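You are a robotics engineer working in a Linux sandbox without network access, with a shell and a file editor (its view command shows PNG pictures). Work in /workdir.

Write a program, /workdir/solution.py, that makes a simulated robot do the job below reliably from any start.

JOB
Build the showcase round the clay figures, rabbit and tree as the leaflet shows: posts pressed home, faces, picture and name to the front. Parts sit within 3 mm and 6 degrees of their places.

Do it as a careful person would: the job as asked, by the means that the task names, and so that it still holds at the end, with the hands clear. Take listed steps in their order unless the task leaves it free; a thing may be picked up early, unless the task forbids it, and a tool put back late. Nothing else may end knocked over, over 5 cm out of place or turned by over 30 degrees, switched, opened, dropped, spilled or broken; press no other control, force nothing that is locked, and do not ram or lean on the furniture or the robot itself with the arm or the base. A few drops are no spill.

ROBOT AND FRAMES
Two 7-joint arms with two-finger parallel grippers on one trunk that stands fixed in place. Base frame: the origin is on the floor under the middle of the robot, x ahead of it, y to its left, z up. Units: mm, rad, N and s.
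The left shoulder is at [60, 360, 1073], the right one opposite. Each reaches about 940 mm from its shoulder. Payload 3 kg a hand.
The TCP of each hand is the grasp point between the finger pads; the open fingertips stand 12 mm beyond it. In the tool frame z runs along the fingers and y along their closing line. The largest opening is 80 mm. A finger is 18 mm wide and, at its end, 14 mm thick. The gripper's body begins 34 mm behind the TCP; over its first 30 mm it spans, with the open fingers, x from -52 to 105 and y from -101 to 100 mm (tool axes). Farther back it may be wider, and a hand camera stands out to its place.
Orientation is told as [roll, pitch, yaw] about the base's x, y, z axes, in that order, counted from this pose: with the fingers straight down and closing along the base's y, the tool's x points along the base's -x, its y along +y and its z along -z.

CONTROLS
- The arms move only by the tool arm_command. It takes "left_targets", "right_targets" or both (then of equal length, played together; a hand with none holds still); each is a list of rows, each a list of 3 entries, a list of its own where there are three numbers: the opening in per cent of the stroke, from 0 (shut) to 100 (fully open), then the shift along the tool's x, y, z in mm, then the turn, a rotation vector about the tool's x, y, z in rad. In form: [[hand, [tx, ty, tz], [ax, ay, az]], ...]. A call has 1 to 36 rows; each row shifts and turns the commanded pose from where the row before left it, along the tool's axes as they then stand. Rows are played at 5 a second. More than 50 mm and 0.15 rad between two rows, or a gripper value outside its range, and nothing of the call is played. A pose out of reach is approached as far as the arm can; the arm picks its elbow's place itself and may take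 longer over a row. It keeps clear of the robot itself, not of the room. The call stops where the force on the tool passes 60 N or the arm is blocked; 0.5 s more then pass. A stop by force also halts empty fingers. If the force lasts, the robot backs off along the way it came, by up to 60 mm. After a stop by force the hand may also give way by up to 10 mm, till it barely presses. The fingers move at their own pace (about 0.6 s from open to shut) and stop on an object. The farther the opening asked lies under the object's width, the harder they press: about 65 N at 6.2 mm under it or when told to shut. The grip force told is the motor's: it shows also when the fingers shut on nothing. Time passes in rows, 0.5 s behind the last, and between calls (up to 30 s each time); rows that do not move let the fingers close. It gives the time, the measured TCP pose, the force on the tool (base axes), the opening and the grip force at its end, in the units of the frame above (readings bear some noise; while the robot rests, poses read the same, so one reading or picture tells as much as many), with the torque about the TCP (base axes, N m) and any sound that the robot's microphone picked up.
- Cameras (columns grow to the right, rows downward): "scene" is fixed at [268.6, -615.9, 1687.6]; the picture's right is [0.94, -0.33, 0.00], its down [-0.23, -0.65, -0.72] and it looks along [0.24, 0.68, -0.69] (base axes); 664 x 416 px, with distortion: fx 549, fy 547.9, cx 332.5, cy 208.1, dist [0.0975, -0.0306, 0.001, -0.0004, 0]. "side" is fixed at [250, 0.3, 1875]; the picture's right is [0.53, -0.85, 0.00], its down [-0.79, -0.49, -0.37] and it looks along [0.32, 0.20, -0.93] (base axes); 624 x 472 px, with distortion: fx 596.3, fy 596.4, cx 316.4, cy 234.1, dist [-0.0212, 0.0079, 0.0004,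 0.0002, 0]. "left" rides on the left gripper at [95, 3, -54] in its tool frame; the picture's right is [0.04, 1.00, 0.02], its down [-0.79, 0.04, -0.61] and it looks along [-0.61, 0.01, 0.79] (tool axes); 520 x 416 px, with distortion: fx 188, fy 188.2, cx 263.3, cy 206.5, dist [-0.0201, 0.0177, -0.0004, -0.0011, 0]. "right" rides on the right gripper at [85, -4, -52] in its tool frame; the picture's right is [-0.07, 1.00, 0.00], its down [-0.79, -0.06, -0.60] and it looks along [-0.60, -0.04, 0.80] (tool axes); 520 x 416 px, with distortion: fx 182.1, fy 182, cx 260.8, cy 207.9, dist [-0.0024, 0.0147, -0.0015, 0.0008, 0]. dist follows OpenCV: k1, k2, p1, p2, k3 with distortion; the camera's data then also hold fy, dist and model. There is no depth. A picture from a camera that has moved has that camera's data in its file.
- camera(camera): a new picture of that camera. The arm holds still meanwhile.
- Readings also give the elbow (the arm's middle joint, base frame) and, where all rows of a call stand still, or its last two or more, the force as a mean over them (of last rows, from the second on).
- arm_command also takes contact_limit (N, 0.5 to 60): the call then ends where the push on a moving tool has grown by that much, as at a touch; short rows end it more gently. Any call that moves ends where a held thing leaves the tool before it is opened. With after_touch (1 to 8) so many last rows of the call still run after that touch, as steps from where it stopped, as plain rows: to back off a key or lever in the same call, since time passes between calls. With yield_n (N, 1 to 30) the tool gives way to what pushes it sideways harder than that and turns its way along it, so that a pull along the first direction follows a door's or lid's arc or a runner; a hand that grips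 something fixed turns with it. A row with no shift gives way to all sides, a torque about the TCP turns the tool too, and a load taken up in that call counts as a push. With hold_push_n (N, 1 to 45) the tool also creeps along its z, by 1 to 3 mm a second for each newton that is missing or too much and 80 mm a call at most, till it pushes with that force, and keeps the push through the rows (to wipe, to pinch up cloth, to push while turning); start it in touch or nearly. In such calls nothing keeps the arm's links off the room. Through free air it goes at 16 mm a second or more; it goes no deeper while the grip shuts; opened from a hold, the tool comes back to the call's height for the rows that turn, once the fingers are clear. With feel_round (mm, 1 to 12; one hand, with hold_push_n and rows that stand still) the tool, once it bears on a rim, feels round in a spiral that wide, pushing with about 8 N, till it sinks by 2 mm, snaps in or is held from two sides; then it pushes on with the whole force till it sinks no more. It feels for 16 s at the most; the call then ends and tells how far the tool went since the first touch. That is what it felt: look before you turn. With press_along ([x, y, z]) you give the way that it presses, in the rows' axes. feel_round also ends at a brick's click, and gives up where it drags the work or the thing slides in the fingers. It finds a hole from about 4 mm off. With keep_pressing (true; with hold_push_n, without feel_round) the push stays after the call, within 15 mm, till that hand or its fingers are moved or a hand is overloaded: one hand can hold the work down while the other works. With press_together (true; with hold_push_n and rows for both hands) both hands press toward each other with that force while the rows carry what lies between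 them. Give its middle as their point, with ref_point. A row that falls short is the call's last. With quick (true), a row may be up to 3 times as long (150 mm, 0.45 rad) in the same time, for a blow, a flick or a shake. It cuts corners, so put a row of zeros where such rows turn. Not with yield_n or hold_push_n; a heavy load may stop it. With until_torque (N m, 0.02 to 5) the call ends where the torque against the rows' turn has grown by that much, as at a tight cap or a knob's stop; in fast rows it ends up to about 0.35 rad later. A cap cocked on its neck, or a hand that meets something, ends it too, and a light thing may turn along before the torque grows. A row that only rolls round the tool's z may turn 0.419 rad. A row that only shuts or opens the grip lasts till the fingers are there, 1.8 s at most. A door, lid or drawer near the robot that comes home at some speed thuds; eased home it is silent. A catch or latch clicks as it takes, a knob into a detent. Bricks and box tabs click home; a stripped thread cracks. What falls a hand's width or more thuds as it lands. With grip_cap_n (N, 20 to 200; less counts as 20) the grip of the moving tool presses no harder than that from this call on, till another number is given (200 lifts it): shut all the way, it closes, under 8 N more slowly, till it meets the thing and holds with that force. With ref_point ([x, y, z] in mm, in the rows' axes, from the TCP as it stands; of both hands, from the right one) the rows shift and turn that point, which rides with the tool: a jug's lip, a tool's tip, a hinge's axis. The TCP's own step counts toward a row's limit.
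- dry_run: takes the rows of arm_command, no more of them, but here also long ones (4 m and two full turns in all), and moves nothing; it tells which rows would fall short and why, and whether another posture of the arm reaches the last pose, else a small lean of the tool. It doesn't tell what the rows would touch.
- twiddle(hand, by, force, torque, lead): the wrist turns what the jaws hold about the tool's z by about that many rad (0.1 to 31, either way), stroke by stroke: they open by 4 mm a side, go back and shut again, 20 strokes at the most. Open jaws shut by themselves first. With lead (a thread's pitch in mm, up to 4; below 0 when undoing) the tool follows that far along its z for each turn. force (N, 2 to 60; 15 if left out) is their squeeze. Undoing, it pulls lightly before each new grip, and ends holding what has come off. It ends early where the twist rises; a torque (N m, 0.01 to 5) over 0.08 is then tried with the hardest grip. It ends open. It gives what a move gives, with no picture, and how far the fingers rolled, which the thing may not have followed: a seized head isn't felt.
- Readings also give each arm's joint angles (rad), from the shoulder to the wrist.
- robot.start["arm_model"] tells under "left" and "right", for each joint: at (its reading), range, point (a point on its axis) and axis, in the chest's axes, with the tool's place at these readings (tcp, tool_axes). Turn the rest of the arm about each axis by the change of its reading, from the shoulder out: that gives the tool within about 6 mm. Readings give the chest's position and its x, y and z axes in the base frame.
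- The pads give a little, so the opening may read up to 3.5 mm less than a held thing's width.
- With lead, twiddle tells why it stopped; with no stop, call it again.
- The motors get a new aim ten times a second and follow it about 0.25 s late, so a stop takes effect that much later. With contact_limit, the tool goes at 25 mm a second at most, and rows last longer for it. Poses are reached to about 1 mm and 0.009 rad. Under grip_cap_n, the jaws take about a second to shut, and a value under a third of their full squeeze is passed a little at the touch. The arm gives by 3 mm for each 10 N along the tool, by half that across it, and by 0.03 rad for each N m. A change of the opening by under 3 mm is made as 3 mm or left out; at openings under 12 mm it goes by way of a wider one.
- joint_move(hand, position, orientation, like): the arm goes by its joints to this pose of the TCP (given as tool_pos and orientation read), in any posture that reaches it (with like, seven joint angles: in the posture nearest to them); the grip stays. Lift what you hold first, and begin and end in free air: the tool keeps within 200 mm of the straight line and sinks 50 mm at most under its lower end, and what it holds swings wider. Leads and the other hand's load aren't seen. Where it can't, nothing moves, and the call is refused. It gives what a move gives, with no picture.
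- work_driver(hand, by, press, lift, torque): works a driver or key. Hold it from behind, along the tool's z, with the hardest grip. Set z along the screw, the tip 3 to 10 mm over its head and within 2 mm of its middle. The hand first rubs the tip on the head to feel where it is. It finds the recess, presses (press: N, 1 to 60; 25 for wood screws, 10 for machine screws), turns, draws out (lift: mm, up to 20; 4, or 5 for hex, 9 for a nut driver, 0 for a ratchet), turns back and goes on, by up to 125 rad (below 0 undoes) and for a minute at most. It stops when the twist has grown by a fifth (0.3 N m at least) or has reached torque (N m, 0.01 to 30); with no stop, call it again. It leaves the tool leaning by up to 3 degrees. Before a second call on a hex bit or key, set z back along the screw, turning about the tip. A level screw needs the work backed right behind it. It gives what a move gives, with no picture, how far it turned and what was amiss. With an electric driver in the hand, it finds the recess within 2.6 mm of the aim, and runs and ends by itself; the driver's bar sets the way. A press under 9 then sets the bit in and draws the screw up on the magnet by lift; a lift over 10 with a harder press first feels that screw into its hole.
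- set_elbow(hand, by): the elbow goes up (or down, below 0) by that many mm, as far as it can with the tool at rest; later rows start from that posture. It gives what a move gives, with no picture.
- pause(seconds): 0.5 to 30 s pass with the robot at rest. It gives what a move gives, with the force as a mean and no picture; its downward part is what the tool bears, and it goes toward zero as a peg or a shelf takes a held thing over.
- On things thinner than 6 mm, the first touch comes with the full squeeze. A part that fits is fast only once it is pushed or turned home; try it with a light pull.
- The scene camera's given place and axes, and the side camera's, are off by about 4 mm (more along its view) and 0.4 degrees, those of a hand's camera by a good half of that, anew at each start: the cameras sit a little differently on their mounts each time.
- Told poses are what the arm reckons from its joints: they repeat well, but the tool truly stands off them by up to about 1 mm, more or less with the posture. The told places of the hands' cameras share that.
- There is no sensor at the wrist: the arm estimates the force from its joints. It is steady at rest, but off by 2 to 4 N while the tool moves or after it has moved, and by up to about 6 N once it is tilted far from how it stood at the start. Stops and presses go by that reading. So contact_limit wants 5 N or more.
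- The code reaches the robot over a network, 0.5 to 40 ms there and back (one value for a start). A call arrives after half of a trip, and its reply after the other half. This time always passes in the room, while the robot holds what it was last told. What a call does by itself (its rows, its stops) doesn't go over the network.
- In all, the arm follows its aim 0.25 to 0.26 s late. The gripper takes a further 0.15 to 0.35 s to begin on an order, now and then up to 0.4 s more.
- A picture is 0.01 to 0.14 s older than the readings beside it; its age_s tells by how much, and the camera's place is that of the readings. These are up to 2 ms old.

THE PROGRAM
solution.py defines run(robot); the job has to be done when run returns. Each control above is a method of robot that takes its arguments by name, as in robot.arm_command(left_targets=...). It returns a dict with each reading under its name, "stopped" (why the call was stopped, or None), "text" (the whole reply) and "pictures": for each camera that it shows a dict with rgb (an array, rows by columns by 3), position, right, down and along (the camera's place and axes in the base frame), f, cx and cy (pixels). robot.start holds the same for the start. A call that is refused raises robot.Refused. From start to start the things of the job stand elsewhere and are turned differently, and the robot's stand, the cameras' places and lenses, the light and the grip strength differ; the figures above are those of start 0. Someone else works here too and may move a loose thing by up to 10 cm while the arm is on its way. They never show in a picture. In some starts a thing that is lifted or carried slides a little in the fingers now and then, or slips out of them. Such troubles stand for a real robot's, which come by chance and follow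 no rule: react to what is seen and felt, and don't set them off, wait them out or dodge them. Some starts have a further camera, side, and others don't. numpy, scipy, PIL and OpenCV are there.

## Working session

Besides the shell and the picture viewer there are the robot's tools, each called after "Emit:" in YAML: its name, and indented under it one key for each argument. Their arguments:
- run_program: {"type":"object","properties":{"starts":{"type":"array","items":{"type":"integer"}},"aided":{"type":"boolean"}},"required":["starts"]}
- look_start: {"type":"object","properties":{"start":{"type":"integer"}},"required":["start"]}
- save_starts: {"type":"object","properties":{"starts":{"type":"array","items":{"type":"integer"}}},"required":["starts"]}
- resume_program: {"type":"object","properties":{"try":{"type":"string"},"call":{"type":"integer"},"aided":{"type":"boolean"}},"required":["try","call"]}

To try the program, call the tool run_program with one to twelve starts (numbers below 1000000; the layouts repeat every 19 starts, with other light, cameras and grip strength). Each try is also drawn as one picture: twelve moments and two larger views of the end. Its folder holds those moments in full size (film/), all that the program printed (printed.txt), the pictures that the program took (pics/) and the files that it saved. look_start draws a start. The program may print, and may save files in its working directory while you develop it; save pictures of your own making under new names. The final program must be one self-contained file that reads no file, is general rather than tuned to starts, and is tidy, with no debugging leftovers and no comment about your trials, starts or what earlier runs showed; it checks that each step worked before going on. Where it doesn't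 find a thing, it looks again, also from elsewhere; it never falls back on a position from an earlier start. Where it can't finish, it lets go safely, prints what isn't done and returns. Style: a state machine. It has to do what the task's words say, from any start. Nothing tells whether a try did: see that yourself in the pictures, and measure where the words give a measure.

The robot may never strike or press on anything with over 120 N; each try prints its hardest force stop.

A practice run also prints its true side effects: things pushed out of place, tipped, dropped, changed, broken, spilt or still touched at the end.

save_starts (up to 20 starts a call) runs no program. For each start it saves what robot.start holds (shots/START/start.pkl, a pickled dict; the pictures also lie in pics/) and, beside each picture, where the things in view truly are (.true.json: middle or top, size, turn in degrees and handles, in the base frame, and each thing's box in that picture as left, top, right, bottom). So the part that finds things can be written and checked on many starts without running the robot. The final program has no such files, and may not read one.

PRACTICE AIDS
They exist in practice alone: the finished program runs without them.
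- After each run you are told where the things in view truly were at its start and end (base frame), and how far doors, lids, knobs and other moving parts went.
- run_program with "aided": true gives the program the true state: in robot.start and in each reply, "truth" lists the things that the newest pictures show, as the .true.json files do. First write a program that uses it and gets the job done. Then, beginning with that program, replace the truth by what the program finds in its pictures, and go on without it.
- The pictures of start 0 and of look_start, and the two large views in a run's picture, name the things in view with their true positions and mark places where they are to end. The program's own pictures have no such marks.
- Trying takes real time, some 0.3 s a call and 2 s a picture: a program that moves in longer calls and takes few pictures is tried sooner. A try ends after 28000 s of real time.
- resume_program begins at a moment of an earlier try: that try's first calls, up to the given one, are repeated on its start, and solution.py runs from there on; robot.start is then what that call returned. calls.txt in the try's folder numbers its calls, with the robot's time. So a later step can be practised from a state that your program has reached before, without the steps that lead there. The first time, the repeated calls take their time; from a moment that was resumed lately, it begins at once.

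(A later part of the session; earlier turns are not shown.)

```bash
cd /workdir && cat src/70_parts.py
```

```text
# ---------------------------------------------------------------- the things of the job

NO_SHIFT = np.zeros((1, 3))
PITCHES = np.arange(-7, 6) * 0.15
STEEP_PITCHES = (-1.2, 0.75, 0.9, 1.05, 1.2)


def spaced(reach, step):
    count = int(reach / step)
    return np.arange(-count, count + 1) * step


def turns(count, full=2 * math.pi):
    return np.arange(count) * full / count


def level_shifts(reach, step):
    return np.array([(x, y, 0) for x in spaced(reach, step) for y in spaced(reach, step)])


def tilt_of(frame):
    return math.acos(np.clip(frame.axes[2, 2], -1, 1))


def stood_up(frame):
    return Frame(frame.origin, turn(-lean_toward(frame.axes[:, 2])) @ frame.axes, frame.scale)


class Thing:
    """How a thing looks and how it is handled. frame is where it was last seen, in the board's frame."""

    bulk = []  # upright prisms round it: half width, half depth, radius of the corners, top
    foot = 0.0  # how far it reaches under its origin
    nest = None  # the solid that it may stand in, and its origin's height there
    grid, blur = 4.0, 2.5  # a search's step in mm and the width of its edges in pixels
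    sure = 0.4  # the score from which it counts as seen
    spread = (3, 3, 2, 0.01, 0.01, 0.1)  # how far a fit may shift and turn it
    play = (2, 0.3, 2, 0.004, 0.05, 0.004)  # how far it may shift and turn in the fingers, in the tool's axes
    side = "right"  # the half of the board where it is looked for first
    sights = (0.3, -1.0)  # the left hand's yaws for a close look at it
    symmetry = 1  # in how many ways round it fits its place
    leeway = 5.0, 0.06  # how far it may seem shifted and turned from its place
    entry, give = 7.0, 3.0  # how deep it goes into its place, and how much of that may seem to be missing
    squeeze, push = 200.0, 7.0  # the forces with which it is held and set in
    sway = 0.0  # the lean in the fingers that need not be made good
    snaps, hides = False, True  # whether it clicks home, and whether it hides what is behind or under it
    most_raised = 6.0  # how far over its middle it can still be gripped when it lies
    loose = True  # whether it stands where someone may shift it
    standoff = 0.0  # how far the hand draws back from its place to pass the lid's rim
    guided = False  # whether it is surely in its place once it has gone all the way in

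    def __init__(self, name, place=(0, 0, 0), yaw=0.0):
        self.name, self.home = name, LEVEL.child(place, yaw)
        self.frame, self.built, self.clicked = None, False, False
        self.fallen, self.toppled = False, False  # whether it may have fallen since it was last set down, or ever

    def lose(self):
        self.fallen = self.toppled = True

    @property
    def height(self):
        return self.bulk[-1][3]

    @property
    def lying(self):
        return tilt_of(self.frame) > 0.8

    @property
    def pitches(self):
        """A thing that lies is taken at such a slant that the hand can stand it up."""
        return STEEP_PITCHES if self.lying else PITCHES

    def hull(self):
        return np.vstack([box_points((-w - r, -d - r, -self.foot), (w + r, d + r, top), 20) for w, d, r, top in self.bulk])

    def middle(self, frame):
        return frame.to_base((0, 0, (self.height - self.foot) / 2))

    def solids(self, frame):
        if tilt_of(frame) > 0.3:
            hull = frame.to_base(self.hull()).astype(np.float32)
            middle, (width, depth), angle = cv2.minAreaRect(hull[:, :2].copy())
            return [(*middle, math.radians(angle), width / 2, depth / 2, 0, hull[:, 2].max())]
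        tops = [frame.to_base((0, 0, top)) for *_, top in self.bulk]
        return [(*top[:2], frame.yaw, *shape[:3], top[2]) for top, shape in zip(tops, self.bulk)]

    def edges(self, eye):
        """Its edge models as it looks from the eye, in its own axes, by the mix of colours in which they show."""
        raise NotImplementedError

    def grasps(self, scale):
        raise NotImplementedError

    def fits_hand(self, grasp, scale):
        return gap_to(held_by(grasp, scale).to_local(BODY_POINTS * (1, 0, 1)), self.solids(LEVEL)) > 5

    def raised(self, grasp, ground, scale):
        """The grasp, moved up till the fingertips clear the ground on which the thing lies."""
        tips = self.frame.carry(held_by(grasp, scale).inverse()).to_base(finger_points(grasp.opening))
        rise = np.clip(np.max(top_under(tips, ground, 2) + 1.0 - tips[:, 2]), 0, self.most_raised)
        return grasp._replace(point=grasp.point + rise * self.frame.axes[2], cost=grasp.cost + rise / 5)

    def stances(self):
        """The ways in which it may stand on a spot."""
        return [LEVEL.child((0, 0, self.foot))]

    def falls(self):
        """The ways in which it may lie on a spot after a fall."""
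        return []

    def laid(self, height, heading, slope=0.0, roll=0.0):
        """Its frame when it lies on its back with its middle at this height over the origin."""
        axes = turn_z(heading) @ turn([slope - math.pi / 2, 0, 0]) @ turn_z(roll)
        return Frame(height * UP - axes @ self.middle(LEVEL), axes)

    def twins(self, frame):
        """The frames in which it looks much the same."""
        return []

    def sources(self):
        return [(0.0, self.frame if self.fallen and tilt_of(self.frame) > 0.06 else stood_up(self.frame))]

    def goals(self, plinth):
        return [(0.0, plinth.carry(self.home).child((0, 0, 0), yaw)) for yaw in turns(self.symmetry)]

    def at_home(self, plinth, lenience):
        off = plinth.carry(self.home).sees(self.frame)
        turned = max(abs(wrap(off.yaw, 2 * math.pi / self.symmetry)), tilt_of(off))
        return np.linalg.norm(off.origin) < self.leeway[0] and turned < self.leeway[1] + lenience

    def views(self, frame, shots):
        return {shot.filtered(mix): rows for shot in shots for mix, rows in self.edges(frame.to_local(shot.place)).items()}

    def edge_score(self, frame, shots, shifts=NO_SHIFT, coarse=False):
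        votes, count = np.sum([edge_votes(shot, frame.edges(rows), shifts, self.blur if coarse else 1.3)
                               for shot, rows in self.views(frame, shots).items()], 0)
        return votes / (count + 12)

    def score(self, frame, shots, shifts=NO_SHIFT, coarse=False):
        """How well the shots show it at each shift from the frame."""
        return self.edge_score(frame, shots, shifts, coarse)

    def best_of(self, frames, shots, shifts, coarse=False, judge=None):
        scores = np.array([(judge or self.score)(frame, shots, shifts, coarse) for frame in frames])
        which, where = np.unravel_index(np.argmax(scores), scores.shape)
        return scores[which, where], frames[which].shifted(shifts[where])

    def fit(self, frame, shots, spread, about=None, reaches=(4, 3, 2)):
        """The frame that lays its edges on those in the shots."""
        about, change = about or frame.child((0, 0, self.height / 2)), np.zeros(6)
        for reach in reaches:
            views = self.views(frame.nudged(about, change), shots)
            change = fit_edges(list(views), lambda x, shot: frame.nudged(about, x).edges(views[shot]),
                               change, spread, (reach,), prior=np.zeros(6)).x
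        return frame.nudged(about, change)

    def measure(self, frame, shots):
        """Its exact frame from a rough one, both in the base frame, with the score."""
        turned = [frame.child((0, 0, 0), yaw) for yaw in (-0.06, 0, 0.06)]
        frame = self.fit(self.best_of(turned, shots, level_shifts(6, 1.5))[1], shots, self.spread)
        return self.score(frame, shots)[0], frame

    def measure_fallen(self, frame, shots):
        """The same where it may lie at any height and slant."""
        ways = np.vstack([np.zeros(6), np.eye(6)[3:], -np.eye(6)[3:]])
        for step, angle in ((4.0, 0.2), (2.5, 0.12), (1.6, 0.08), (1.0, 0.04)):
            about = Frame(self.middle(frame), frame.axes)
            frames = [frame.nudged(about, angle * way) for way in ways] + self.twins(frame)
            shifts = np.array(list(itertools.product(spaced(3.1 * step, step), repeat=3)))
            frame = self.best_of(frames, shots, shifts, coarse=step > 2)[1]
        fits = [self.fit(start, shots, (3, 3, 3, 0.06, 0.06, 0.06)) for start in [frame] + self.twins(frame)[:1]]
        return self.best_of(fits, shots, NO_SHIFT)

    def oriented(self, frame, shots):
        """The frame, turned the way round that the shots show."""
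        return frame

    def measure_held(self, held, shot):
        """Its frame in the tool's axes; it is taken to have slid only where that fits the picture clearly better."""
        frame = shot.tool.carry(held)
        swung = [frame.nudged(shot.tool, np.array([0, 0, 0, 0, swing, 0])) for swing in spaced(0.2, 0.025)]
        slid = self.best_of(swung, [shot], np.outer(np.arange(-4, 32), -UP), judge=self.edge_score)[1]
        fits = [self.fit(start, [shot], self.play, shot.tool, (5, 3, 2)) for start in (frame, slid)]
        scores = [self.edge_score(fit, [shot])[0] for fit in fits]
        return max(scores), shot.tool.sees(fits[int(scores[1] > scores[0] + 0.06)])

    def search(self, board, shots, tiles, fallen):
        """The score and frame of the best match on the tiles, each of which is an array of spots on the board."""
        stances, measure = (self.falls(), self.measure_fallen) if fallen else (self.stances(), self.measure)
        peaks = [self.best_of([board.child(spots[0]).carry(stance) for stance in stances], shots,
                              board.to_base(spots) - board.to_base(spots[0]), coarse=True) for spots in tiles if stances]
        peaks.sort(key=lambda peak: -peak[0])
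        exact = [measure(frame, shots) for score, frame in peaks[:4 if fallen else 8] if score > 0.7 * peaks[0][0]]
        return max(exact, key=lambda match: match[0], default=(0.0, None))


class Figure(Thing):
    side, entry, squeeze, push, sway, sure = "left", 5.0, 20.0, 6.0, 0.15, 0.35
    spread, play = (3, 3, 0.3, 0.002, 0.002, 0.15), (1.5, 1, 1, 0.05, 0.08, 0.04)
    sights, leeway = (0.5, -0.3, -1.3, -2.5), (2.8, 0.06)
    head = None  # where it is gripped, and its width there

    def __init__(self, name):
        super().__init__(name, (*SEATS[name], PLINTH_TOP - self.entry))

    def edges(self, eye):
        return {PLAIN: figure_outline(self.name, eye)}

    def score(self, frame, shots, shifts=NO_SHIFT, coarse=False):
        odds, shown = np.sum([figure_odds(self.name, frame, shot, shifts, 4.0 if coarse else 1.2) for shot in shots], 0)
        return odds / (shown + (600 if coarse else 200))

    def measure(self, frame, shots):
        frame = self.best_of([frame], shots, level_shifts(10, 2), coarse=True)[1]
        turned = [frame.child((0, 0, 0), yaw) for yaw in turns(24 // self.symmetry)]
        frame = self.fit(self.best_of(turned, shots, level_shifts(4, 1))[1], shots, self.spread)
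        return self.score(frame, shots)[0], frame

    def falls(self):
        return [self.laid(14, heading, -0.1, roll) for heading in turns(12) for roll in turns(2 if self.symmetry == 1 else 1)]

    def twins(self, frame):
        return [frame.child((0, 0, 0), yaw) for yaw in turns(12 // self.symmetry)[1:]]

    def grasps(self, scale):
        point, width = self.head
        return [Grasp(point, yaw, pitch, width * scale, width * scale + 10, 0.0)
                for yaw in turns(48) for pitch in self.pitches]

    def goals(self, plinth):
        """Where there is no room to seat it facing the front, it is seated as nearly so as can be, and taken anew."""
        seat = plinth.carry(self.home)
        return super().goals(plinth) + [(6 + abs(wrap(yaw)), seat.child((0, 0, 0), yaw)) for yaw in turns(12)[1:]]


class Doll(Figure):
    bulk = [(0, 0, 16, 45), (0, 0, 14, 66), (0, 0, 10, 72), (0, 0, 6, 80)]
    head = (0, 0.5, 61), 26.5


class Rabbit(Figure):
    bulk = [(0, 0, 15, 8), (0, 0, 12, 36), (0, 0, 8, 50)]

    def grasps(self, scale):
        """It sits steadiest when taken by the sides of its body; by its head or from front to back it may turn."""
        return [Grasp((0, y, tips_over(floor, pitch, scale)) - 4 * math.sin(pitch) * turn_z(yaw)[:, 1], yaw, pitch,
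                      width * scale, width * scale + 10, cost + 2.5 * abs(math.sin(yaw)))
                for y, floor, width, cost in ((0.3, 7.5, 20.0, 0.0), (-3.6, 22.0, 15.5, 4.0))
                for yaw in turns(48) for pitch in self.pitches]


class Tree(Figure):
    bulk = [(0, 0, 20, 36), (0, 0, 17, 52), (0, 0, 12, 70), (0, 0, 9, 78), (0, 0, 5, 85)]
    head = (0, 0, 60), 30.5
    symmetry, sights, leeway = 24, Thing.sights, (2.8, 0.14)


class Post(Thing):
    """Its origin is at its shoulder, over the tenon."""

    bulk = [(8, 8, 0, 100), (0, 0, 3, 108)]
    foot, nest, entry, symmetry, push, snaps = 10.0, (POST_RACK, 14), 10.0, 4, 15.0, True
    grid, blur, sure, leeway, loose = 1.5, 1.3, 0.5, (9.0, 0.3), False
    most_raised = 11.0

    @staticmethod
    def edges(eye):
        rows = []
        for yaw in turns(4):
            side = LEVEL.child((0, 0, 0), yaw)
            x, y, _ = side.to_local(eye)
            face = [line((2 * s, -8, 100), (8 * s, -8, 100), 2, trim=0.35) for s in (-1, 1)]
            for s in (-1, 1):
                if -y - 8 > 0.4 * abs(x):
                    face += [line((2 * s, -8, 0), (2 * s, -8, 100), 12, (-s, 0, 0), 0.04),
                             line((2 * s, -8, 0), (8 * s, -8, 0), 2, trim=0.4)]
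                if y < -8 and s * x < 8:
                    face.append(line((8 * s, -8, 0), (8 * s, -8, 100), 12, trim=0.04))
            rows.append(side.edges(np.vstack(face)))
        return {PLAIN: np.vstack(rows)}

    def stances(self):
        return [LEVEL.child((0, 0, self.foot), yaw) for yaw in spaced(0.5 * self.fallen, 0.5)]

    def falls(self):
        return [self.laid(8, heading) for heading in turns(36, math.pi)]

    def twins(self, frame):
        return [frame.child((0, 0, 100), 0, (math.pi, 0))]

    def grasps(self, scale):
        return [Grasp((0, 0, z), yaw, pitch, 16 * scale, 16 * scale + 11, cost)
                for z, cost in ((78, 0.0), (90, 0.6), (55, 1.0)) for yaw in turns(4) for pitch in self.pitches]


class Slab(Thing):
    """A flat part that stands on its edge, with its length along x and its front, if it has one, toward -y."""

    sights = (0.4, -0.3, -1.2)

    def outline(self, eye):
        length, thickness, _, height = self.bulk[0]
        rows = box_outline((2 * length, 2 * thickness, height), eye, height / 14)
        return rows[(rows[:, 2] > 0.1) | (np.abs(rows[:, 0]) > length - 9)]

    def faces(self, frame, shots, reach, heights):
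        """For each shot that shows a face well: 1 for the front or -1 for the back, and its tints at the heights."""
        x, z = np.meshgrid(np.linspace(-reach, reach, 40), heights)
        for shot in shots:
            way = unit(frame.to_local(shot.place) - (0, 0, z.mean()))[1]
            pixels = shot.project(frame.to_base(np.stack([x, np.full(x.shape, np.sign(way) * self.bulk[0][1]), z], -1)))
            if abs(way) > 0.25 and shot.shows(pixels).all():
                yield -np.sign(way), tint(shot.sample(pixels)) - tint(shot.tone)

    def frontness(self, frame, shots):
        """Above zero where the shots say that the frame has it the right way round."""
        return 0.0

    def oriented(self, frame, shots):
        return frame.child((0, 0, 0), math.pi * (self.frontness(frame, shots) < 0))


class Pane(Slab):
    nest, side, entry, symmetry, sure = (PANE_RACK, 3), "left", 100.0, 2, 0.3
    spread, give = (3, 3, 1, 0.06, 0.003, 0.05), 16.0
    hides, guided, loose = False, True, False

    def __init__(self, name, length, place, yaw=0.0):
        super().__init__(name, (*place, PLINTH_TOP), yaw)
        self.bulk = [(length / 2, 1.5, 0, 98)]

    def edges(self, eye):
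        return {GLASS: self.outline(eye)}

    def stances(self):
        return [LEVEL.child((0, 0, 0), 0, (lean, 0)) for lean in (-0.07, 0, 0.07)]

    def blueness(self, frame, shots):
        sky = [np.median(face[..., 1] - face[..., 0]) for _, face in self.faces(frame, shots, 40, (42, 50))]
        return min(sky, default=0.0)

    def measure(self, frame, shots):
        """It scores nothing where a pane of the other length fits better, or where it is painted and should not be."""
        score, frame = super().measure(frame, shots)
        other = Pane("other pane", 230 - 2 * self.bulk[0][0], (0, 0))
        rival = other.best_of([frame], shots, np.outer(spaced(25, 25), frame.axes[:, 0]) * frame.scale)[0]
        return score * (score > rival and (self.blueness(frame, shots) > 0.3) == self.hides), frame

    def measure_held(self, held, shot):
        """The hand's camera sees it only edge on."""
        return 0.0, held

    def sources(self):
        """It has some play in the rack; fingers that lean farther than that right it as it comes out."""
        def leant(lean):
            play = np.clip(lean, -0.07, 0.07)
            top = stood_up(self.frame).child((0, 0, 0), 0, (play, 0)).child((0, 0, 90), 0, (lean - play, 0))
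            return top.child((0, 0, -90))

        return [(5 * abs(lean), leant(lean)) for lean in spaced(0.43, 0.07)]

    def goals(self, plinth):
        """Where the posts are in the fingers' way, it is left to slide the last bit."""
        return [(short / 2, goal.shifted(short * UP)) for _, goal in super().goals(plinth) for short in (0, 6, 12)]

    def grasps(self, scale):
        return [Grasp((x, 0, 90), yaw, pitch, 3.0, 20.0, abs(x) / 25) for x in spaced(self.bulk[0][0] - 20, 12.5)
                for yaw in (-math.pi / 2, math.pi / 2) for pitch in PITCHES]


class Backdrop(Pane):
    hides, symmetry = True, 1

    def frontness(self, frame, shots):
        """The front has a yellow sun in its blue; the back is plain."""
        return sum(side * (np.ptp(face[..., 1].mean(0)) - 0.35) for side, face in self.faces(frame, shots, 55, (74, 77, 80)))


class Lid(Thing):
    bulk = [(85, 60, 0, 6), (0, 0, 11, 25)]
    entry, symmetry, grid, blur, hides = 8.0, 2, 6.0, 4.0, False
    play = (2, 0.5, 1, 0.01, 0.03, 0.05)
    nest = ((*PAD[:5], 30, 0), PAD[6])

    def solids(self, frame):
        """Once it is on the case, there is room under its rim."""
        (x, y, yaw, width, depth, *rest), knob = super().solids(frame)
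        return [(x, y, yaw, width, depth - 8 * self.built, *rest), knob]

    def edges(self, eye):
        knob = ring(0, 0, 24.5, 10.8, 30, 1)
        knob[knob[:, :2] @ eye[:2] > 10.8 ** 2, 2] = 14.5
        holes = [ring(x, y - 10, 6, 2.85, 6) for x, y in HOLES]
        return {PLAIN: np.vstack([oblong(0, 0, 6, 170, 120, (12, 9)), *holes]), BRASS: knob}

    def stances(self):
        return [LEVEL.child((0, 0, 0), yaw) for yaw in turns(30, math.pi)]

    falls = stances

    def grasps(self, scale):
        return [Grasp((0, 0, 22), yaw, pitch, 21 * scale, 40.0, 2 * abs(math.sin(yaw)))
                for yaw in turns(24) for pitch in spaced(0.3, 0.15)]


class Plate(Slab):
    bulk = [(30, 2, 0, 26)]
    nest, grid, blur = (HOLDER, 3), 3.0, 2.0
    sights, standoff, most_raised, inverted = (0.0, -1.2, -2.9), 18.0, 16.5, False

    def edges(self, eye):
        return {BRASS: self.outline(eye)}

    def stances(self):
        return [LEVEL.child((0, 0, 0), yaw) for yaw in turns(18, math.pi)]

    def falls(self):
        return [self.laid(2, heading) for heading in turns(18, math.pi)]

    def frontness(self, frame, shots):
        """The name makes a band in the upper part of the front darker than the rest."""
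        weights = np.array([0.5, -0.25, -0.25, -0.25, -0.25, 0.5])
        faces = self.faces(frame, shots, 22, (9.5, 14, 15, 16, 17, 22.5))
        return sum(side * (max(weights @ face[..., 2].mean(1), 0) - 0.04) for side, face in faces)

    def oriented(self, frame, shots):
        """Where it stands on its head, that is noted, and the frame is still an upright one."""
        ends = [frame, frame.child((0, 0, self.height), 0, (0, math.pi))][:1 + self.toppled]
        frame = max((end.child((0, 0, 0), yaw) for end in ends for yaw in turns(2)), key=lambda way: self.frontness(way, shots))
        self.inverted = tilt_of(frame) > 2.5
        return frame.child((0, 0, self.height), 0, (0, math.pi)) if self.inverted else frame

    def grasps(self, scale):
        ways = [(self.entry + 0.5, pitch) for pitch in (*PITCHES[PITCHES < 0.5], 0.75, 0.8)]
        if self.lying:
            ways = [(0.5, pitch) for pitch in STEEP_PITCHES]
        return [Grasp((0, y, tips_over(floor, pitch, scale)), yaw, pitch, 60 * scale, 60 * scale + 14, abs(y) / 4)
                for y in (0, -3) for yaw in turns(2) for floor, pitch in ways]

    def goals(self, plinth):
        """The hand can only set it in from the front, so it may have to be turned and stood on the pad first.

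        From its head it is leant back on the pad, so that it comes to lie there with the name up."""
        stands = [(15 + abs(yaw), LEVEL.child((PAD[0] + 5, PAD[1] - 15, PAD[6]), yaw)) for yaw in spaced(3.1, 0.25)]
        if self.inverted:
            return [(abs(abs(stand.yaw) - 2), stand.child((0, 0, 1), 0, (-0.45, 0))) for _, stand in stands]
        return super().goals(plinth) + stands


class Plinth(Thing):
    bulk = [(90, 75, 0, PLINTH_TOP)]
    spread, grid, blur, sure = (3, 3, 0.5, 0.002, 0.002, 0.03), 2.0, 1.5, 0.38

    def __init__(self, parts):
        super().__init__("plinth")
        self.parts, self.frame = parts, LEVEL

    def edges(self, eye):
        """Its holes, as far as they are still open and in sight, and the posts that stand in it."""
        built = [part for part in self.parts if part.built]
        solids = [TABLE] + [solid for part in built for solid in part.solids(part.home)]
        posts = [part.home.edges(part.edges(part.home.to_local(eye))[PLAIN]) for part in built if isinstance(part, Post)]
        rows = np.vstack([PLINTH_EDGES[top_under(PLINTH_EDGES, solids, 2.5) < 0], *posts])
        opaque = [solid for part in built if part.hides for solid in part.solids(part.home)]
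        return {PLAIN: rows[in_sight(rows[:, :3], eye, [TABLE] + opaque)]}

    def measure(self, frame, shots):
        """It is taken to have slid far only where that fits the pictures clearly better."""
        near, far = self.fit(frame, shots, self.spread), super().measure(frame, shots)
        score = self.score(near, shots)[0]
        return far if far[0] > max(score + 0.1, 0.5) else (score, near)

    def stances(self):
        return [LEVEL.child((0, 0, 0), self.frame.yaw + yaw) for yaw in spaced(0.4, 0.04)]


def leaflet():
    """The parts, step by step."""
    return [[Rabbit("rabbit"), Tree("tree")],
            [Doll("pink figure"), Doll("purple figure")],
            [Post("post", (*hole, PLINTH_TOP)) for hole in HOLES],
            [Backdrop("backdrop", 140, (0, 60))],
            [Pane("narrow pane", 90, (x, 10), math.pi / 2) for x in (75, -75)],
            [Pane("wide pane", 140, (0, -40))],
            [Lid("lid", (0, 10, PLINTH_TOP + 100))],
            [Plate("name plate", (*SLOT, PLINTH_TOP - Plate.entry))]]
```

```bash
cd /workdir && cat src/80_bench.py src/90_job.py
```

```text
# ---------------------------------------------------------------- moving and looking about the board

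# Where the left hand looks from, with its yaw; the right hand's lookouts are their mirror images.
LOOKOUTS = [(-180, 20, 0.0), (-50, -50, 0.0), (-20, 90, -1.5), (-270, -20, 0.0)]
NO_PLAN = 100.0, None


class Bench:
    """Knows what stands where, and takes the working hand over it."""

    def __init__(self, robot, parts):
        self.arms = {side: Arm(robot, side) for side in ("right", "left")}
        self.arm = self.arms["right"]
        self.parts, self.plinth, self.stock = parts, Plinth(parts), list(STOCK)
        self.load, self.held = None, None

    def things(self, but=None):
        """The solids of all things whose place is known."""
        known = [thing for thing in [self.plinth, *self.parts] if thing.frame and thing not in (but, self.load)]
        return [solid for thing in known
                for solid in thing.solids(self.plinth.frame.carry(thing.home) if thing.built else thing.frame)]

    def solids(self, but=None):
        return GROUND + KEEP_OFF + self.stock + self.things(but)

    def on_plinth(self, place):
        return beside(place[None], self.plinth.solids(self.plinth.frame))[0, 0] < 0

    def depth_at(self, part, frame):
        """How deep the part stands in a seat, a groove or a rack at this frame."""
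        sunk = top_under(frame.origin[None], GROUND)[0] - frame.origin[2] + part.foot
        return self.arm.board.scale * (part.entry if self.on_plinth(frame.origin) else sunk) * (tilt_of(frame) < 0.8)

    def note(self, thing, frame):
        """Takes a thing's frame from the working hand's base frame; a rack's place that it fills is no longer a guess."""
        thing.frame = self.arm.board.sees(frame)
        if thing is self.plinth:
            thing.frame = LEVEL.child(thing.frame.origin * (1, 1, 0), thing.frame.yaw)
        self.stock = [solid for solid in self.stock if np.linalg.norm(thing.frame.origin[:2] - solid[:2]) > 14]

    def rise_for(self, pose, margin, floor=0.0):
        """How far the hand has to rise from the pose till it, with its load or with any opening, is over everything."""
        arm = self.arm
        if self.load:
            points = np.vstack([hand_points(arm.opening), self.held.to_base(self.load.hull())])
        else:
            points = hand_points(0, STROKE / 2, STROKE)
        points = arm.board.to_local(frame_of(pose).to_base(points))
        tops = np.maximum(top_under(points, self.solids(), margin), floor)
        leaflet_gap = arm.leaflet.to_local(points) @ LEAFLET_NORMAL
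        return arm.board.scale * max(np.max(tops + margin - points[:, 2]), np.max(margin - leaflet_gap) / LEAFLET_NORMAL[2])

    def lifted_clear(self, pose, margin):
        return self.arm.within_reach(shifted(pose, max(self.rise_for(pose, margin), 0) * UP), 8.0)

    def travel(self, pose, settle=2):
        """Goes straight up, across and straight down to the pose."""
        arm = self.arm
        floor = 90.0 if np.linalg.norm(pose[:2] - arm.aim[:2]) > 40 else 0.0
        way = np.linspace(arm.aim, pose, 20)
        height = max(step[2] + self.rise_for(step, 16, floor) for step in way) + (14 if self.load else 0)
        ends = [arm.within_reach(at_height(end, max(height, end[2])), 3.0) for end in (arm.aim, pose)]
        arm.move(ends[0], ends[0], ends[1], ends[1], pose, settle=settle)

    def park(self):
        self.travel(self.arm.rest, settle=0)

    def use(self, arm):
        if arm is not self.arm or arm.cramped():
            self.park()
            self.arm = arm
        if arm.cramped():
            arm.unwind()

    def look_from(self, place, yaw):
        arm = self.arm
        arm.asked = STROKE
        pose = view_pose(arm, arm.board, place, yaw)
        pose[3] = np.clip(pose[3], arm.easy_yaw(pose) - 2.4, arm.easy_yaw(pose) + 2.4)
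        self.travel(self.lifted_clear(pose, 17))
        return arm.look()

    def close_shots(self, thing):
        if thing.fallen:
            top = thing.middle(thing.frame) + 65 * UP
            return [self.look_from(top, self.arm.sign * yaw) for yaw in Figure.sights]
        top = thing.frame.to_base((0, 0, thing.height)) + 36 * UP
        return [self.look_from(top, self.arm.sign * yaw) for yaw in thing.sights]

    def confirm(self, thing, frame, shots, strictness=1.0):
        """Measures the thing near the frame; tells whether the shots show it there."""
        measure = thing.measure_fallen if thing.fallen and thing.falls() else thing.measure
        score, frame = measure(self.arm.board.carry(frame), shots)
        seen = score > strictness * thing.sure
        if seen:
            self.note(thing, thing.oriented(frame, shots))
        return seen

    def tiles(self, thing, near, reach, barred, fallen):
        """The free spots round a place, tile by tile, each at the height at which the thing would rest there."""
        plinth = [] if thing is self.plinth else self.plinth.solids(self.plinth.frame)
        taken = KEEP_OFF + barred + [solid for solid in self.things(thing) if not (thing.fallen and solid in plinth)]
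        for middle in level_shifts(reach, 40) + (*near[:2], 0):
            spots = middle + level_shifts(21, max(thing.grid, 3.0 * fallen))
            spots[:, 2] = top_under(spots, GROUND + plinth, 6)
            if thing.nest and not fallen:
                spots[beside(spots, thing.nest[:1])[0] < 0, 2] = thing.nest[1] - thing.foot
            spots = spots[np.all(beside(spots, taken if plinth else KEEP_OFF) > 4, 0) & (np.abs(spots[:, 1]) < 195)]
            if len(spots):
                yield spots

    def search(self, thing, shots, near, reach, barred):
        """The score and frame of the best match near a place, standing or, if need be, lying."""
        best = thing.search(self.arm.board, shots, self.tiles(thing, near, reach, barred, False), False)
        if thing.fallen:
            lying = thing.search(self.arm.board, shots, self.tiles(thing, near, reach, barred, True), True)
            best = max(best, lying, key=lambda match: match[0])
        return best

    def scan(self, things, barred):
        """Looks from one lookout after another till all the things are clearly seen; each gets its likeliest frame."""
        best = dict.fromkeys(things, 0.0)
        for arm in sorted(self.arms.values(), key=lambda arm: arm.side != things[0].side):
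            self.use(arm)
            for x, y, yaw in LOOKOUTS:
                shots = [self.look_from((arm.sign * x + aside, y, 200), arm.sign * yaw) for aside in (-30, 30)]
                best = {thing: score for thing, score in best.items()
                        if thing.fallen or not (thing.frame and self.confirm(thing, thing.frame, shots))}
                for thing in list(best):
                    score, frame = self.search(thing, shots, (arm.sign * x, y), 165, barred)
                    if score > thing.sure:
                        self.note(thing, frame)
                        del best[thing]
                    elif score > max(best[thing], 0.6 * thing.sure):
                        best[thing], thing.frame = score, arm.board.sees(frame)
                if not best:
                    return

    def inspect(self, part):
        """Measures the part, and the figures beside it, from close by; tells whether it is there."""
        self.use(min(self.arms.values(), key=lambda arm: arm.sign * part.frame.origin[0] - 120 * (arm is self.arm)))
        shots = self.close_shots(part)
        if not self.confirm(part, part.frame, shots):
            score, frame = self.search(part, shots, part.middle(part.frame), 0, [])
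            if score < part.sure:
                return False
            self.note(part, part.oriented(frame, shots))
        for other in self.parts:
            if isinstance(other, Figure) and other is not part and other.frame and not other.built:
                if np.linalg.norm(other.frame.origin - part.frame.origin) < 120:
                    self.confirm(other, other.frame, shots)
        return True

    def plans(self, part):
        if not part.frame:
            return iter(())
        scale = self.arm.board.scale
        arms = sorted(self.arms.values(), key=lambda arm: arm is not self.arm)
        ground = GROUND + self.plinth.solids(self.plinth.frame)
        grasps = [part.raised(grasp, ground, scale) if part.lying else grasp for grasp in part.grasps(scale)]
        grasps = [grasp for grasp in grasps if part.fits_hand(grasp, scale)]
        return ranked_plans(arms, grasps, part.sources(), part.goals(self.plinth.frame), self.solids(part))

    def easiest(self, parts):
        """The part that, together with the next one after it, takes the least strain."""
        def effort(part):
            first = next(self.plans(part), NO_PLAN)[0]
            part.built = True
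            second = min(next(self.plans(other), NO_PLAN)[0] for other in parts if other is not part)
            part.built = False
            return 1.2 * first + second

        return min(parts, key=effort) if len(parts) > 1 else parts[0]


# ---------------------------------------------------------------- the job

PECKS = [(0, 0)] + [(r * math.cos(a), r * math.sin(a)) for r, count in ((1.2, 4), (2.4, 8)) for a in turns(count)]
SETBACKS = 10


class Job:
    """The state machine. A state does one step, checks it and returns the next state."""

    def __init__(self, robot):
        self.robot, self.steps = robot, leaflet()
        self.bench = Bench(robot, sum(self.steps, []))
        self.part, self.plan, self.goal = None, None, None
        self.setbacks, self.begun, self.barred, self.doubted = 0, False, [], {}

    def run(self):
        state = self.survey
        while state:
            try:
                state = state()
            except (Trouble, self.robot.Refused) as trouble:
                print(f"Setback: {trouble}")
                self.setbacks += 1
                state = self.recover if self.setbacks < SETBACKS + 4 else None
        missing = [part.name for part in self.bench.parts if not part.built]
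        print(f"Not done: {', '.join(missing)}" if missing else "The showcase is built.")

    def goal_frame(self):
        return self.bench.plinth.frame.carry(self.goal)

    def way_out(self, pose, rise):
        """The poses by which the hand rises from the pose."""
        bench = self.bench
        if not (self.part and self.part.standoff and bench.on_plinth(bench.arm.board.to_local(pose[:3]))):
            return [shifted(pose, rise * UP)]
        back, free = -self.part.standoff * axes_of(pose)[:, 2] * (1, 1, 0), (self.part.entry + 4) * UP
        return [shifted(pose, free), shifted(pose, free + back), shifted(pose, rise * UP + back)]

    def trusted(self, thing):
        """Whether the thing once seemed to have been moved and a closer look found it in the same place."""
        return thing in self.doubted and np.linalg.norm(thing.frame.origin - self.doubted[thing]) < 4

    def in_hand(self):
        width = self.plan.grasp.width
        return -min(4.5, width / 2) < self.bench.arm.opening - width < 4.0 + 12 * min(tilt_of(self.plan.source), 0.4)

    def look_at_load(self):
        """Measures how the part sits in the fingers; gives the picture and how far the part has slid."""
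        bench, part = self.bench, self.part
        if not self.in_hand():
            raise Trouble(f"the {part.name} slipped out of the fingers")
        shot, before = bench.arm.look(), bench.held
        frame = shot.tool.carry(part.measure_held(before, shot)[1])
        bench.held = shot.tool.sees(stood_up(frame) if tilt_of(frame) < part.sway else frame)
        slide = frame.to_base(self.plan.grasp.point) - shot.tool.origin
        return shot.without(frame.to_base(part.hull())), np.linalg.norm(slide)

    def hover(self, frame):
        """Takes the part to a little over the frame."""
        bench = self.bench
        bench.travel(self.way_out(bench.arm.holding(bench.held, frame), bench.depth_at(self.part, frame) + 26)[-1])

    def set_in(self, frame):
        """Lowers the part to the frame, trying a little aside where it lands on a rim; tells whether it got there."""
        part, arm = self.part, self.bench.arm
        pose, depth = arm.holding(self.bench.held, frame), self.bench.depth_at(part, frame)
        way = self.way_out(pose, depth + 4)[::-1]
        arm.heard = ""
        arm.move(at_height(way[0], arm.aim[2]), step=10, settle=1)
        arm.feel_along(way)
        if depth < 3:
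            arm.feel(shifted(pose, -UP), step=2.0)
            return True
        for aside in PECKS:
            aim = shifted(pose, arm.board.axes @ (*aside, 0))
            if any(aside):
                arm.move(shifted(arm.aim, 4 * UP), at_height(aim, arm.aim[2] + 4), step=10, settle=1)
            arm.feel(shifted(aim, -0.6 * part.push * UP), part.push, 2.0)
            if not self.in_hand():
                raise Trouble(f"the {part.name} slipped out of the fingers")
            if arm.pose[2] - pose[2] < min(part.give, 0.6 * depth) or "snap" in arm.heard:
                return True
        return False

    def push_home(self):
        arm = self.bench.arm
        for force in (30, 42, 55):
            if "snap" not in arm.heard:
                arm.feel(shifted(arm.aim, -30 * UP), force, 2.0)

    def let_go(self):
        """Opens the fingers a little and rises till they may open wide."""
        bench, arm = self.bench, self.bench.arm
        arm.move(at_height(arm.aim, arm.pose[2]))
        arm.grip(max(arm.opening, self.plan.grasp.opening if self.plan else 0))
        bench.load = None
        way = self.way_out(arm.aim, 40)
        arm.move(*way[:-1], bench.lifted_clear(way[-1], 10), step=12)

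    def survey(self):
        guesses = [(620, 20), (620, 250), (620, -200)]
        for arm in self.bench.arms.values():
            for each in self.bench.arms.values():
                each.move(at_height(each.aim, each.rest[2]), each.rest)
            survey(arm, guesses)
            guesses.insert(0, arm.board.origin[:2])
            self.bench.arm = arm
        return self.scan

    def scan(self):
        """Looks over the parts of the first step that is not done, and settles on one of them."""
        bench = self.bench
        waiting = next(filter(None, ([part for part in step if not part.built] for step in self.steps)), None)
        if not waiting or self.setbacks >= SETBACKS:
            return self.finish
        figures = [part for part in bench.parts if isinstance(part, Figure) and not part.built and part not in waiting]
        bench.scan(waiting + figures, self.barred)
        if not (self.begun and self.part in waiting):
            self.part = bench.easiest(waiting)
        return self.inspect

    def inspect(self):
        part = self.part
        if part.frame and self.bench.inspect(part):
            return self.choose
        if part.frame and part.fallen:
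            self.barred.append((*part.middle(part.frame)[:2], 0, 0, 0, 12, 0))
        part.frame = None
        part.lose()
        self.setbacks += 1
        raise Trouble(f"the {part.name} was not found")

    def choose(self):
        bench, part = self.bench, self.part
        if part.at_home(bench.plinth.frame, 0.01 * min(self.setbacks - 1, 4)):
            if part.snaps and not part.clicked:
                return self.press_down
            part.built, part.fallen = True, False
            self.setbacks, self.begun, self.barred = 0, False, []
            return self.scan
        if self.setbacks >= SETBACKS:
            return self.finish
        for _, plan in itertools.islice(bench.plans(part), 12):
            bench.use(plan.arm)
            held = held_by(plan.grasp, plan.arm.board.scale)
            ends = [plan.arm.holding(held, frame) for frame in (plan.source, plan.goal)]
            if plan.arm.can_follow([shifted(end, rise * UP) for end in ends for rise in (140, 0, 140)]):
                self.plan, self.goal = plan, bench.plinth.frame.sees(plan.goal)
                return self.approach
        self.begun = False
        self.setbacks += 1
        raise Trouble(f"there is no room to take the {part.name}")

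    def approach(self):
        bench, part, (arm, grasp, source, _) = self.bench, self.part, self.plan
        bench.use(arm)
        pose = arm.holding(held_by(grasp, arm.board.scale), source)
        seen = arm.board.carry(part.frame)
        arm.asked = STROKE
        over = self.way_out(np.r_[seen.to_base(grasp.point), pose[3:]], part.height - grasp.point[2] + 24)[-1]
        bench.travel(bench.lifted_clear(over, 8))
        if part.loose and not part.fallen and not self.trusted(part):
            shot = arm.look()
            score, frame = part.measure(seen, [shot])
            if score < 0.6 * part.sure or np.any(np.abs((frame.origin - seen.origin) @ shot.tool.axes) > (8, 3, 8)):
                self.doubted[part] = part.frame.origin
                raise Trouble(f"the {part.name} seems to have been moved")
        return self.grip

    def grip(self):
        bench, part, (arm, grasp, source, _) = self.bench, self.part, self.plan
        held = held_by(grasp, arm.board.scale)
        pose = arm.holding(held, source)
        arm.grip(grasp.opening)
        flat = part.lying and isinstance(part, Slab)
        if arm.feel(at_height(arm.aim, pose[2] - 4 * flat)) and arm.pose[2] > pose[2] + 1.5:
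            raise Trouble(f"the fingers met something beside the {part.name}")
        arm.move(at_height(pose, arm.pose[2] + 0.2) if flat else pose, step=4)
        arm.grip(0, part.squeeze)
        if not self.in_hand():
            raise Trouble(f"the fingers did not get the {part.name}")
        miss = frame_of(arm.pose).sees(frame_of(pose))
        miss = np.r_[miss.origin, cv2.Rodrigues(miss.axes)[0].ravel()] * (1, 0, 1, 0, 1, 0)
        bench.load, bench.held, self.begun = part, held.nudged(LEVEL, miss), True
        return self.lift

    def lift(self):
        arm = self.bench.arm
        if arm.feel_along(self.way_out(arm.aim, 40), 30):
            raise Trouble(f"the {self.part.name} is stuck")
        arm.move(arm.aim, settle=1)
        if self.look_at_load()[1] > 7:
            raise Trouble(f"the {self.part.name} has slid in the fingers")
        return self.carry

    def carry(self):
        self.hover(self.goal_frame())
        return self.align

    def align(self):
        bench = self.bench
        shot = self.look_at_load()[0]
        if bench.on_plinth(self.goal_frame().origin):
            bench.confirm(bench.plinth, bench.plinth.frame, [shot])
        return self.insert

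    def insert(self):
        if not self.set_in(self.goal_frame()):
            raise Trouble(f"the {self.part.name} did not go in")
        return self.press if self.part.snaps else self.release

    def press(self):
        self.push_home()
        return self.release

    def press_down(self):
        """Presses a post that has not clicked home yet with a shut hand."""
        bench, arm, part = self.bench, self.bench.arm, self.part
        top = view_pose(arm, arm.board, bench.plinth.frame.carry(part.home).to_base((6, 0, part.height + 12)), 0.0)
        bench.travel(shifted(top, 20 * UP))
        arm.grip(0)
        arm.heard, part.clicked = "", True
        self.push_home()
        arm.move(shifted(top, 30 * UP), step=12)
        return self.choose

    def release(self):
        bench, part = self.bench, self.part
        part.frame = bench.plinth.frame.carry(part.home if part.guided else self.goal)
        part.fallen, part.clicked = False, "snap" in bench.arm.heard
        self.let_go()
        self.setbacks += 1
        return self.choose if part.guided else self.check

    def check(self):
        bench, part = self.bench, self.part
        shots = bench.close_shots(part)
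        hull = bench.arm.board.carry(part.frame).to_base(part.hull())
        bench.confirm(bench.plinth, bench.plinth.frame, [shot.without(hull) for shot in shots])
        if not bench.confirm(part, bench.plinth.frame.carry(self.goal), shots, 0.7):
            part.lose()
            raise Trouble(f"the {part.name} is not where it was put")
        return self.choose

    def recover(self):
        """Takes a part that is still in the hand back to where it came from, and starts on it anew."""
        bench, arm = self.bench, self.bench.arm
        if not all(each.board for each in bench.arms.values()):
            return self.survey if self.setbacks < 3 else None
        if bench.load and self.in_hand():
            if self.setbacks <= SETBACKS:
                arm.move(*self.way_out(arm.aim, 20), step=10)
                self.hover(self.plan.source)
                self.set_in(self.plan.source)
            else:
                arm.feel(at_height(arm.aim, arm.board.origin[2]))
        elif bench.load:
            self.part.lose()
        self.let_go()
        return self.scan

    def finish(self):
        self.bench.park()


def run(robot):
    Job(robot).run()
```

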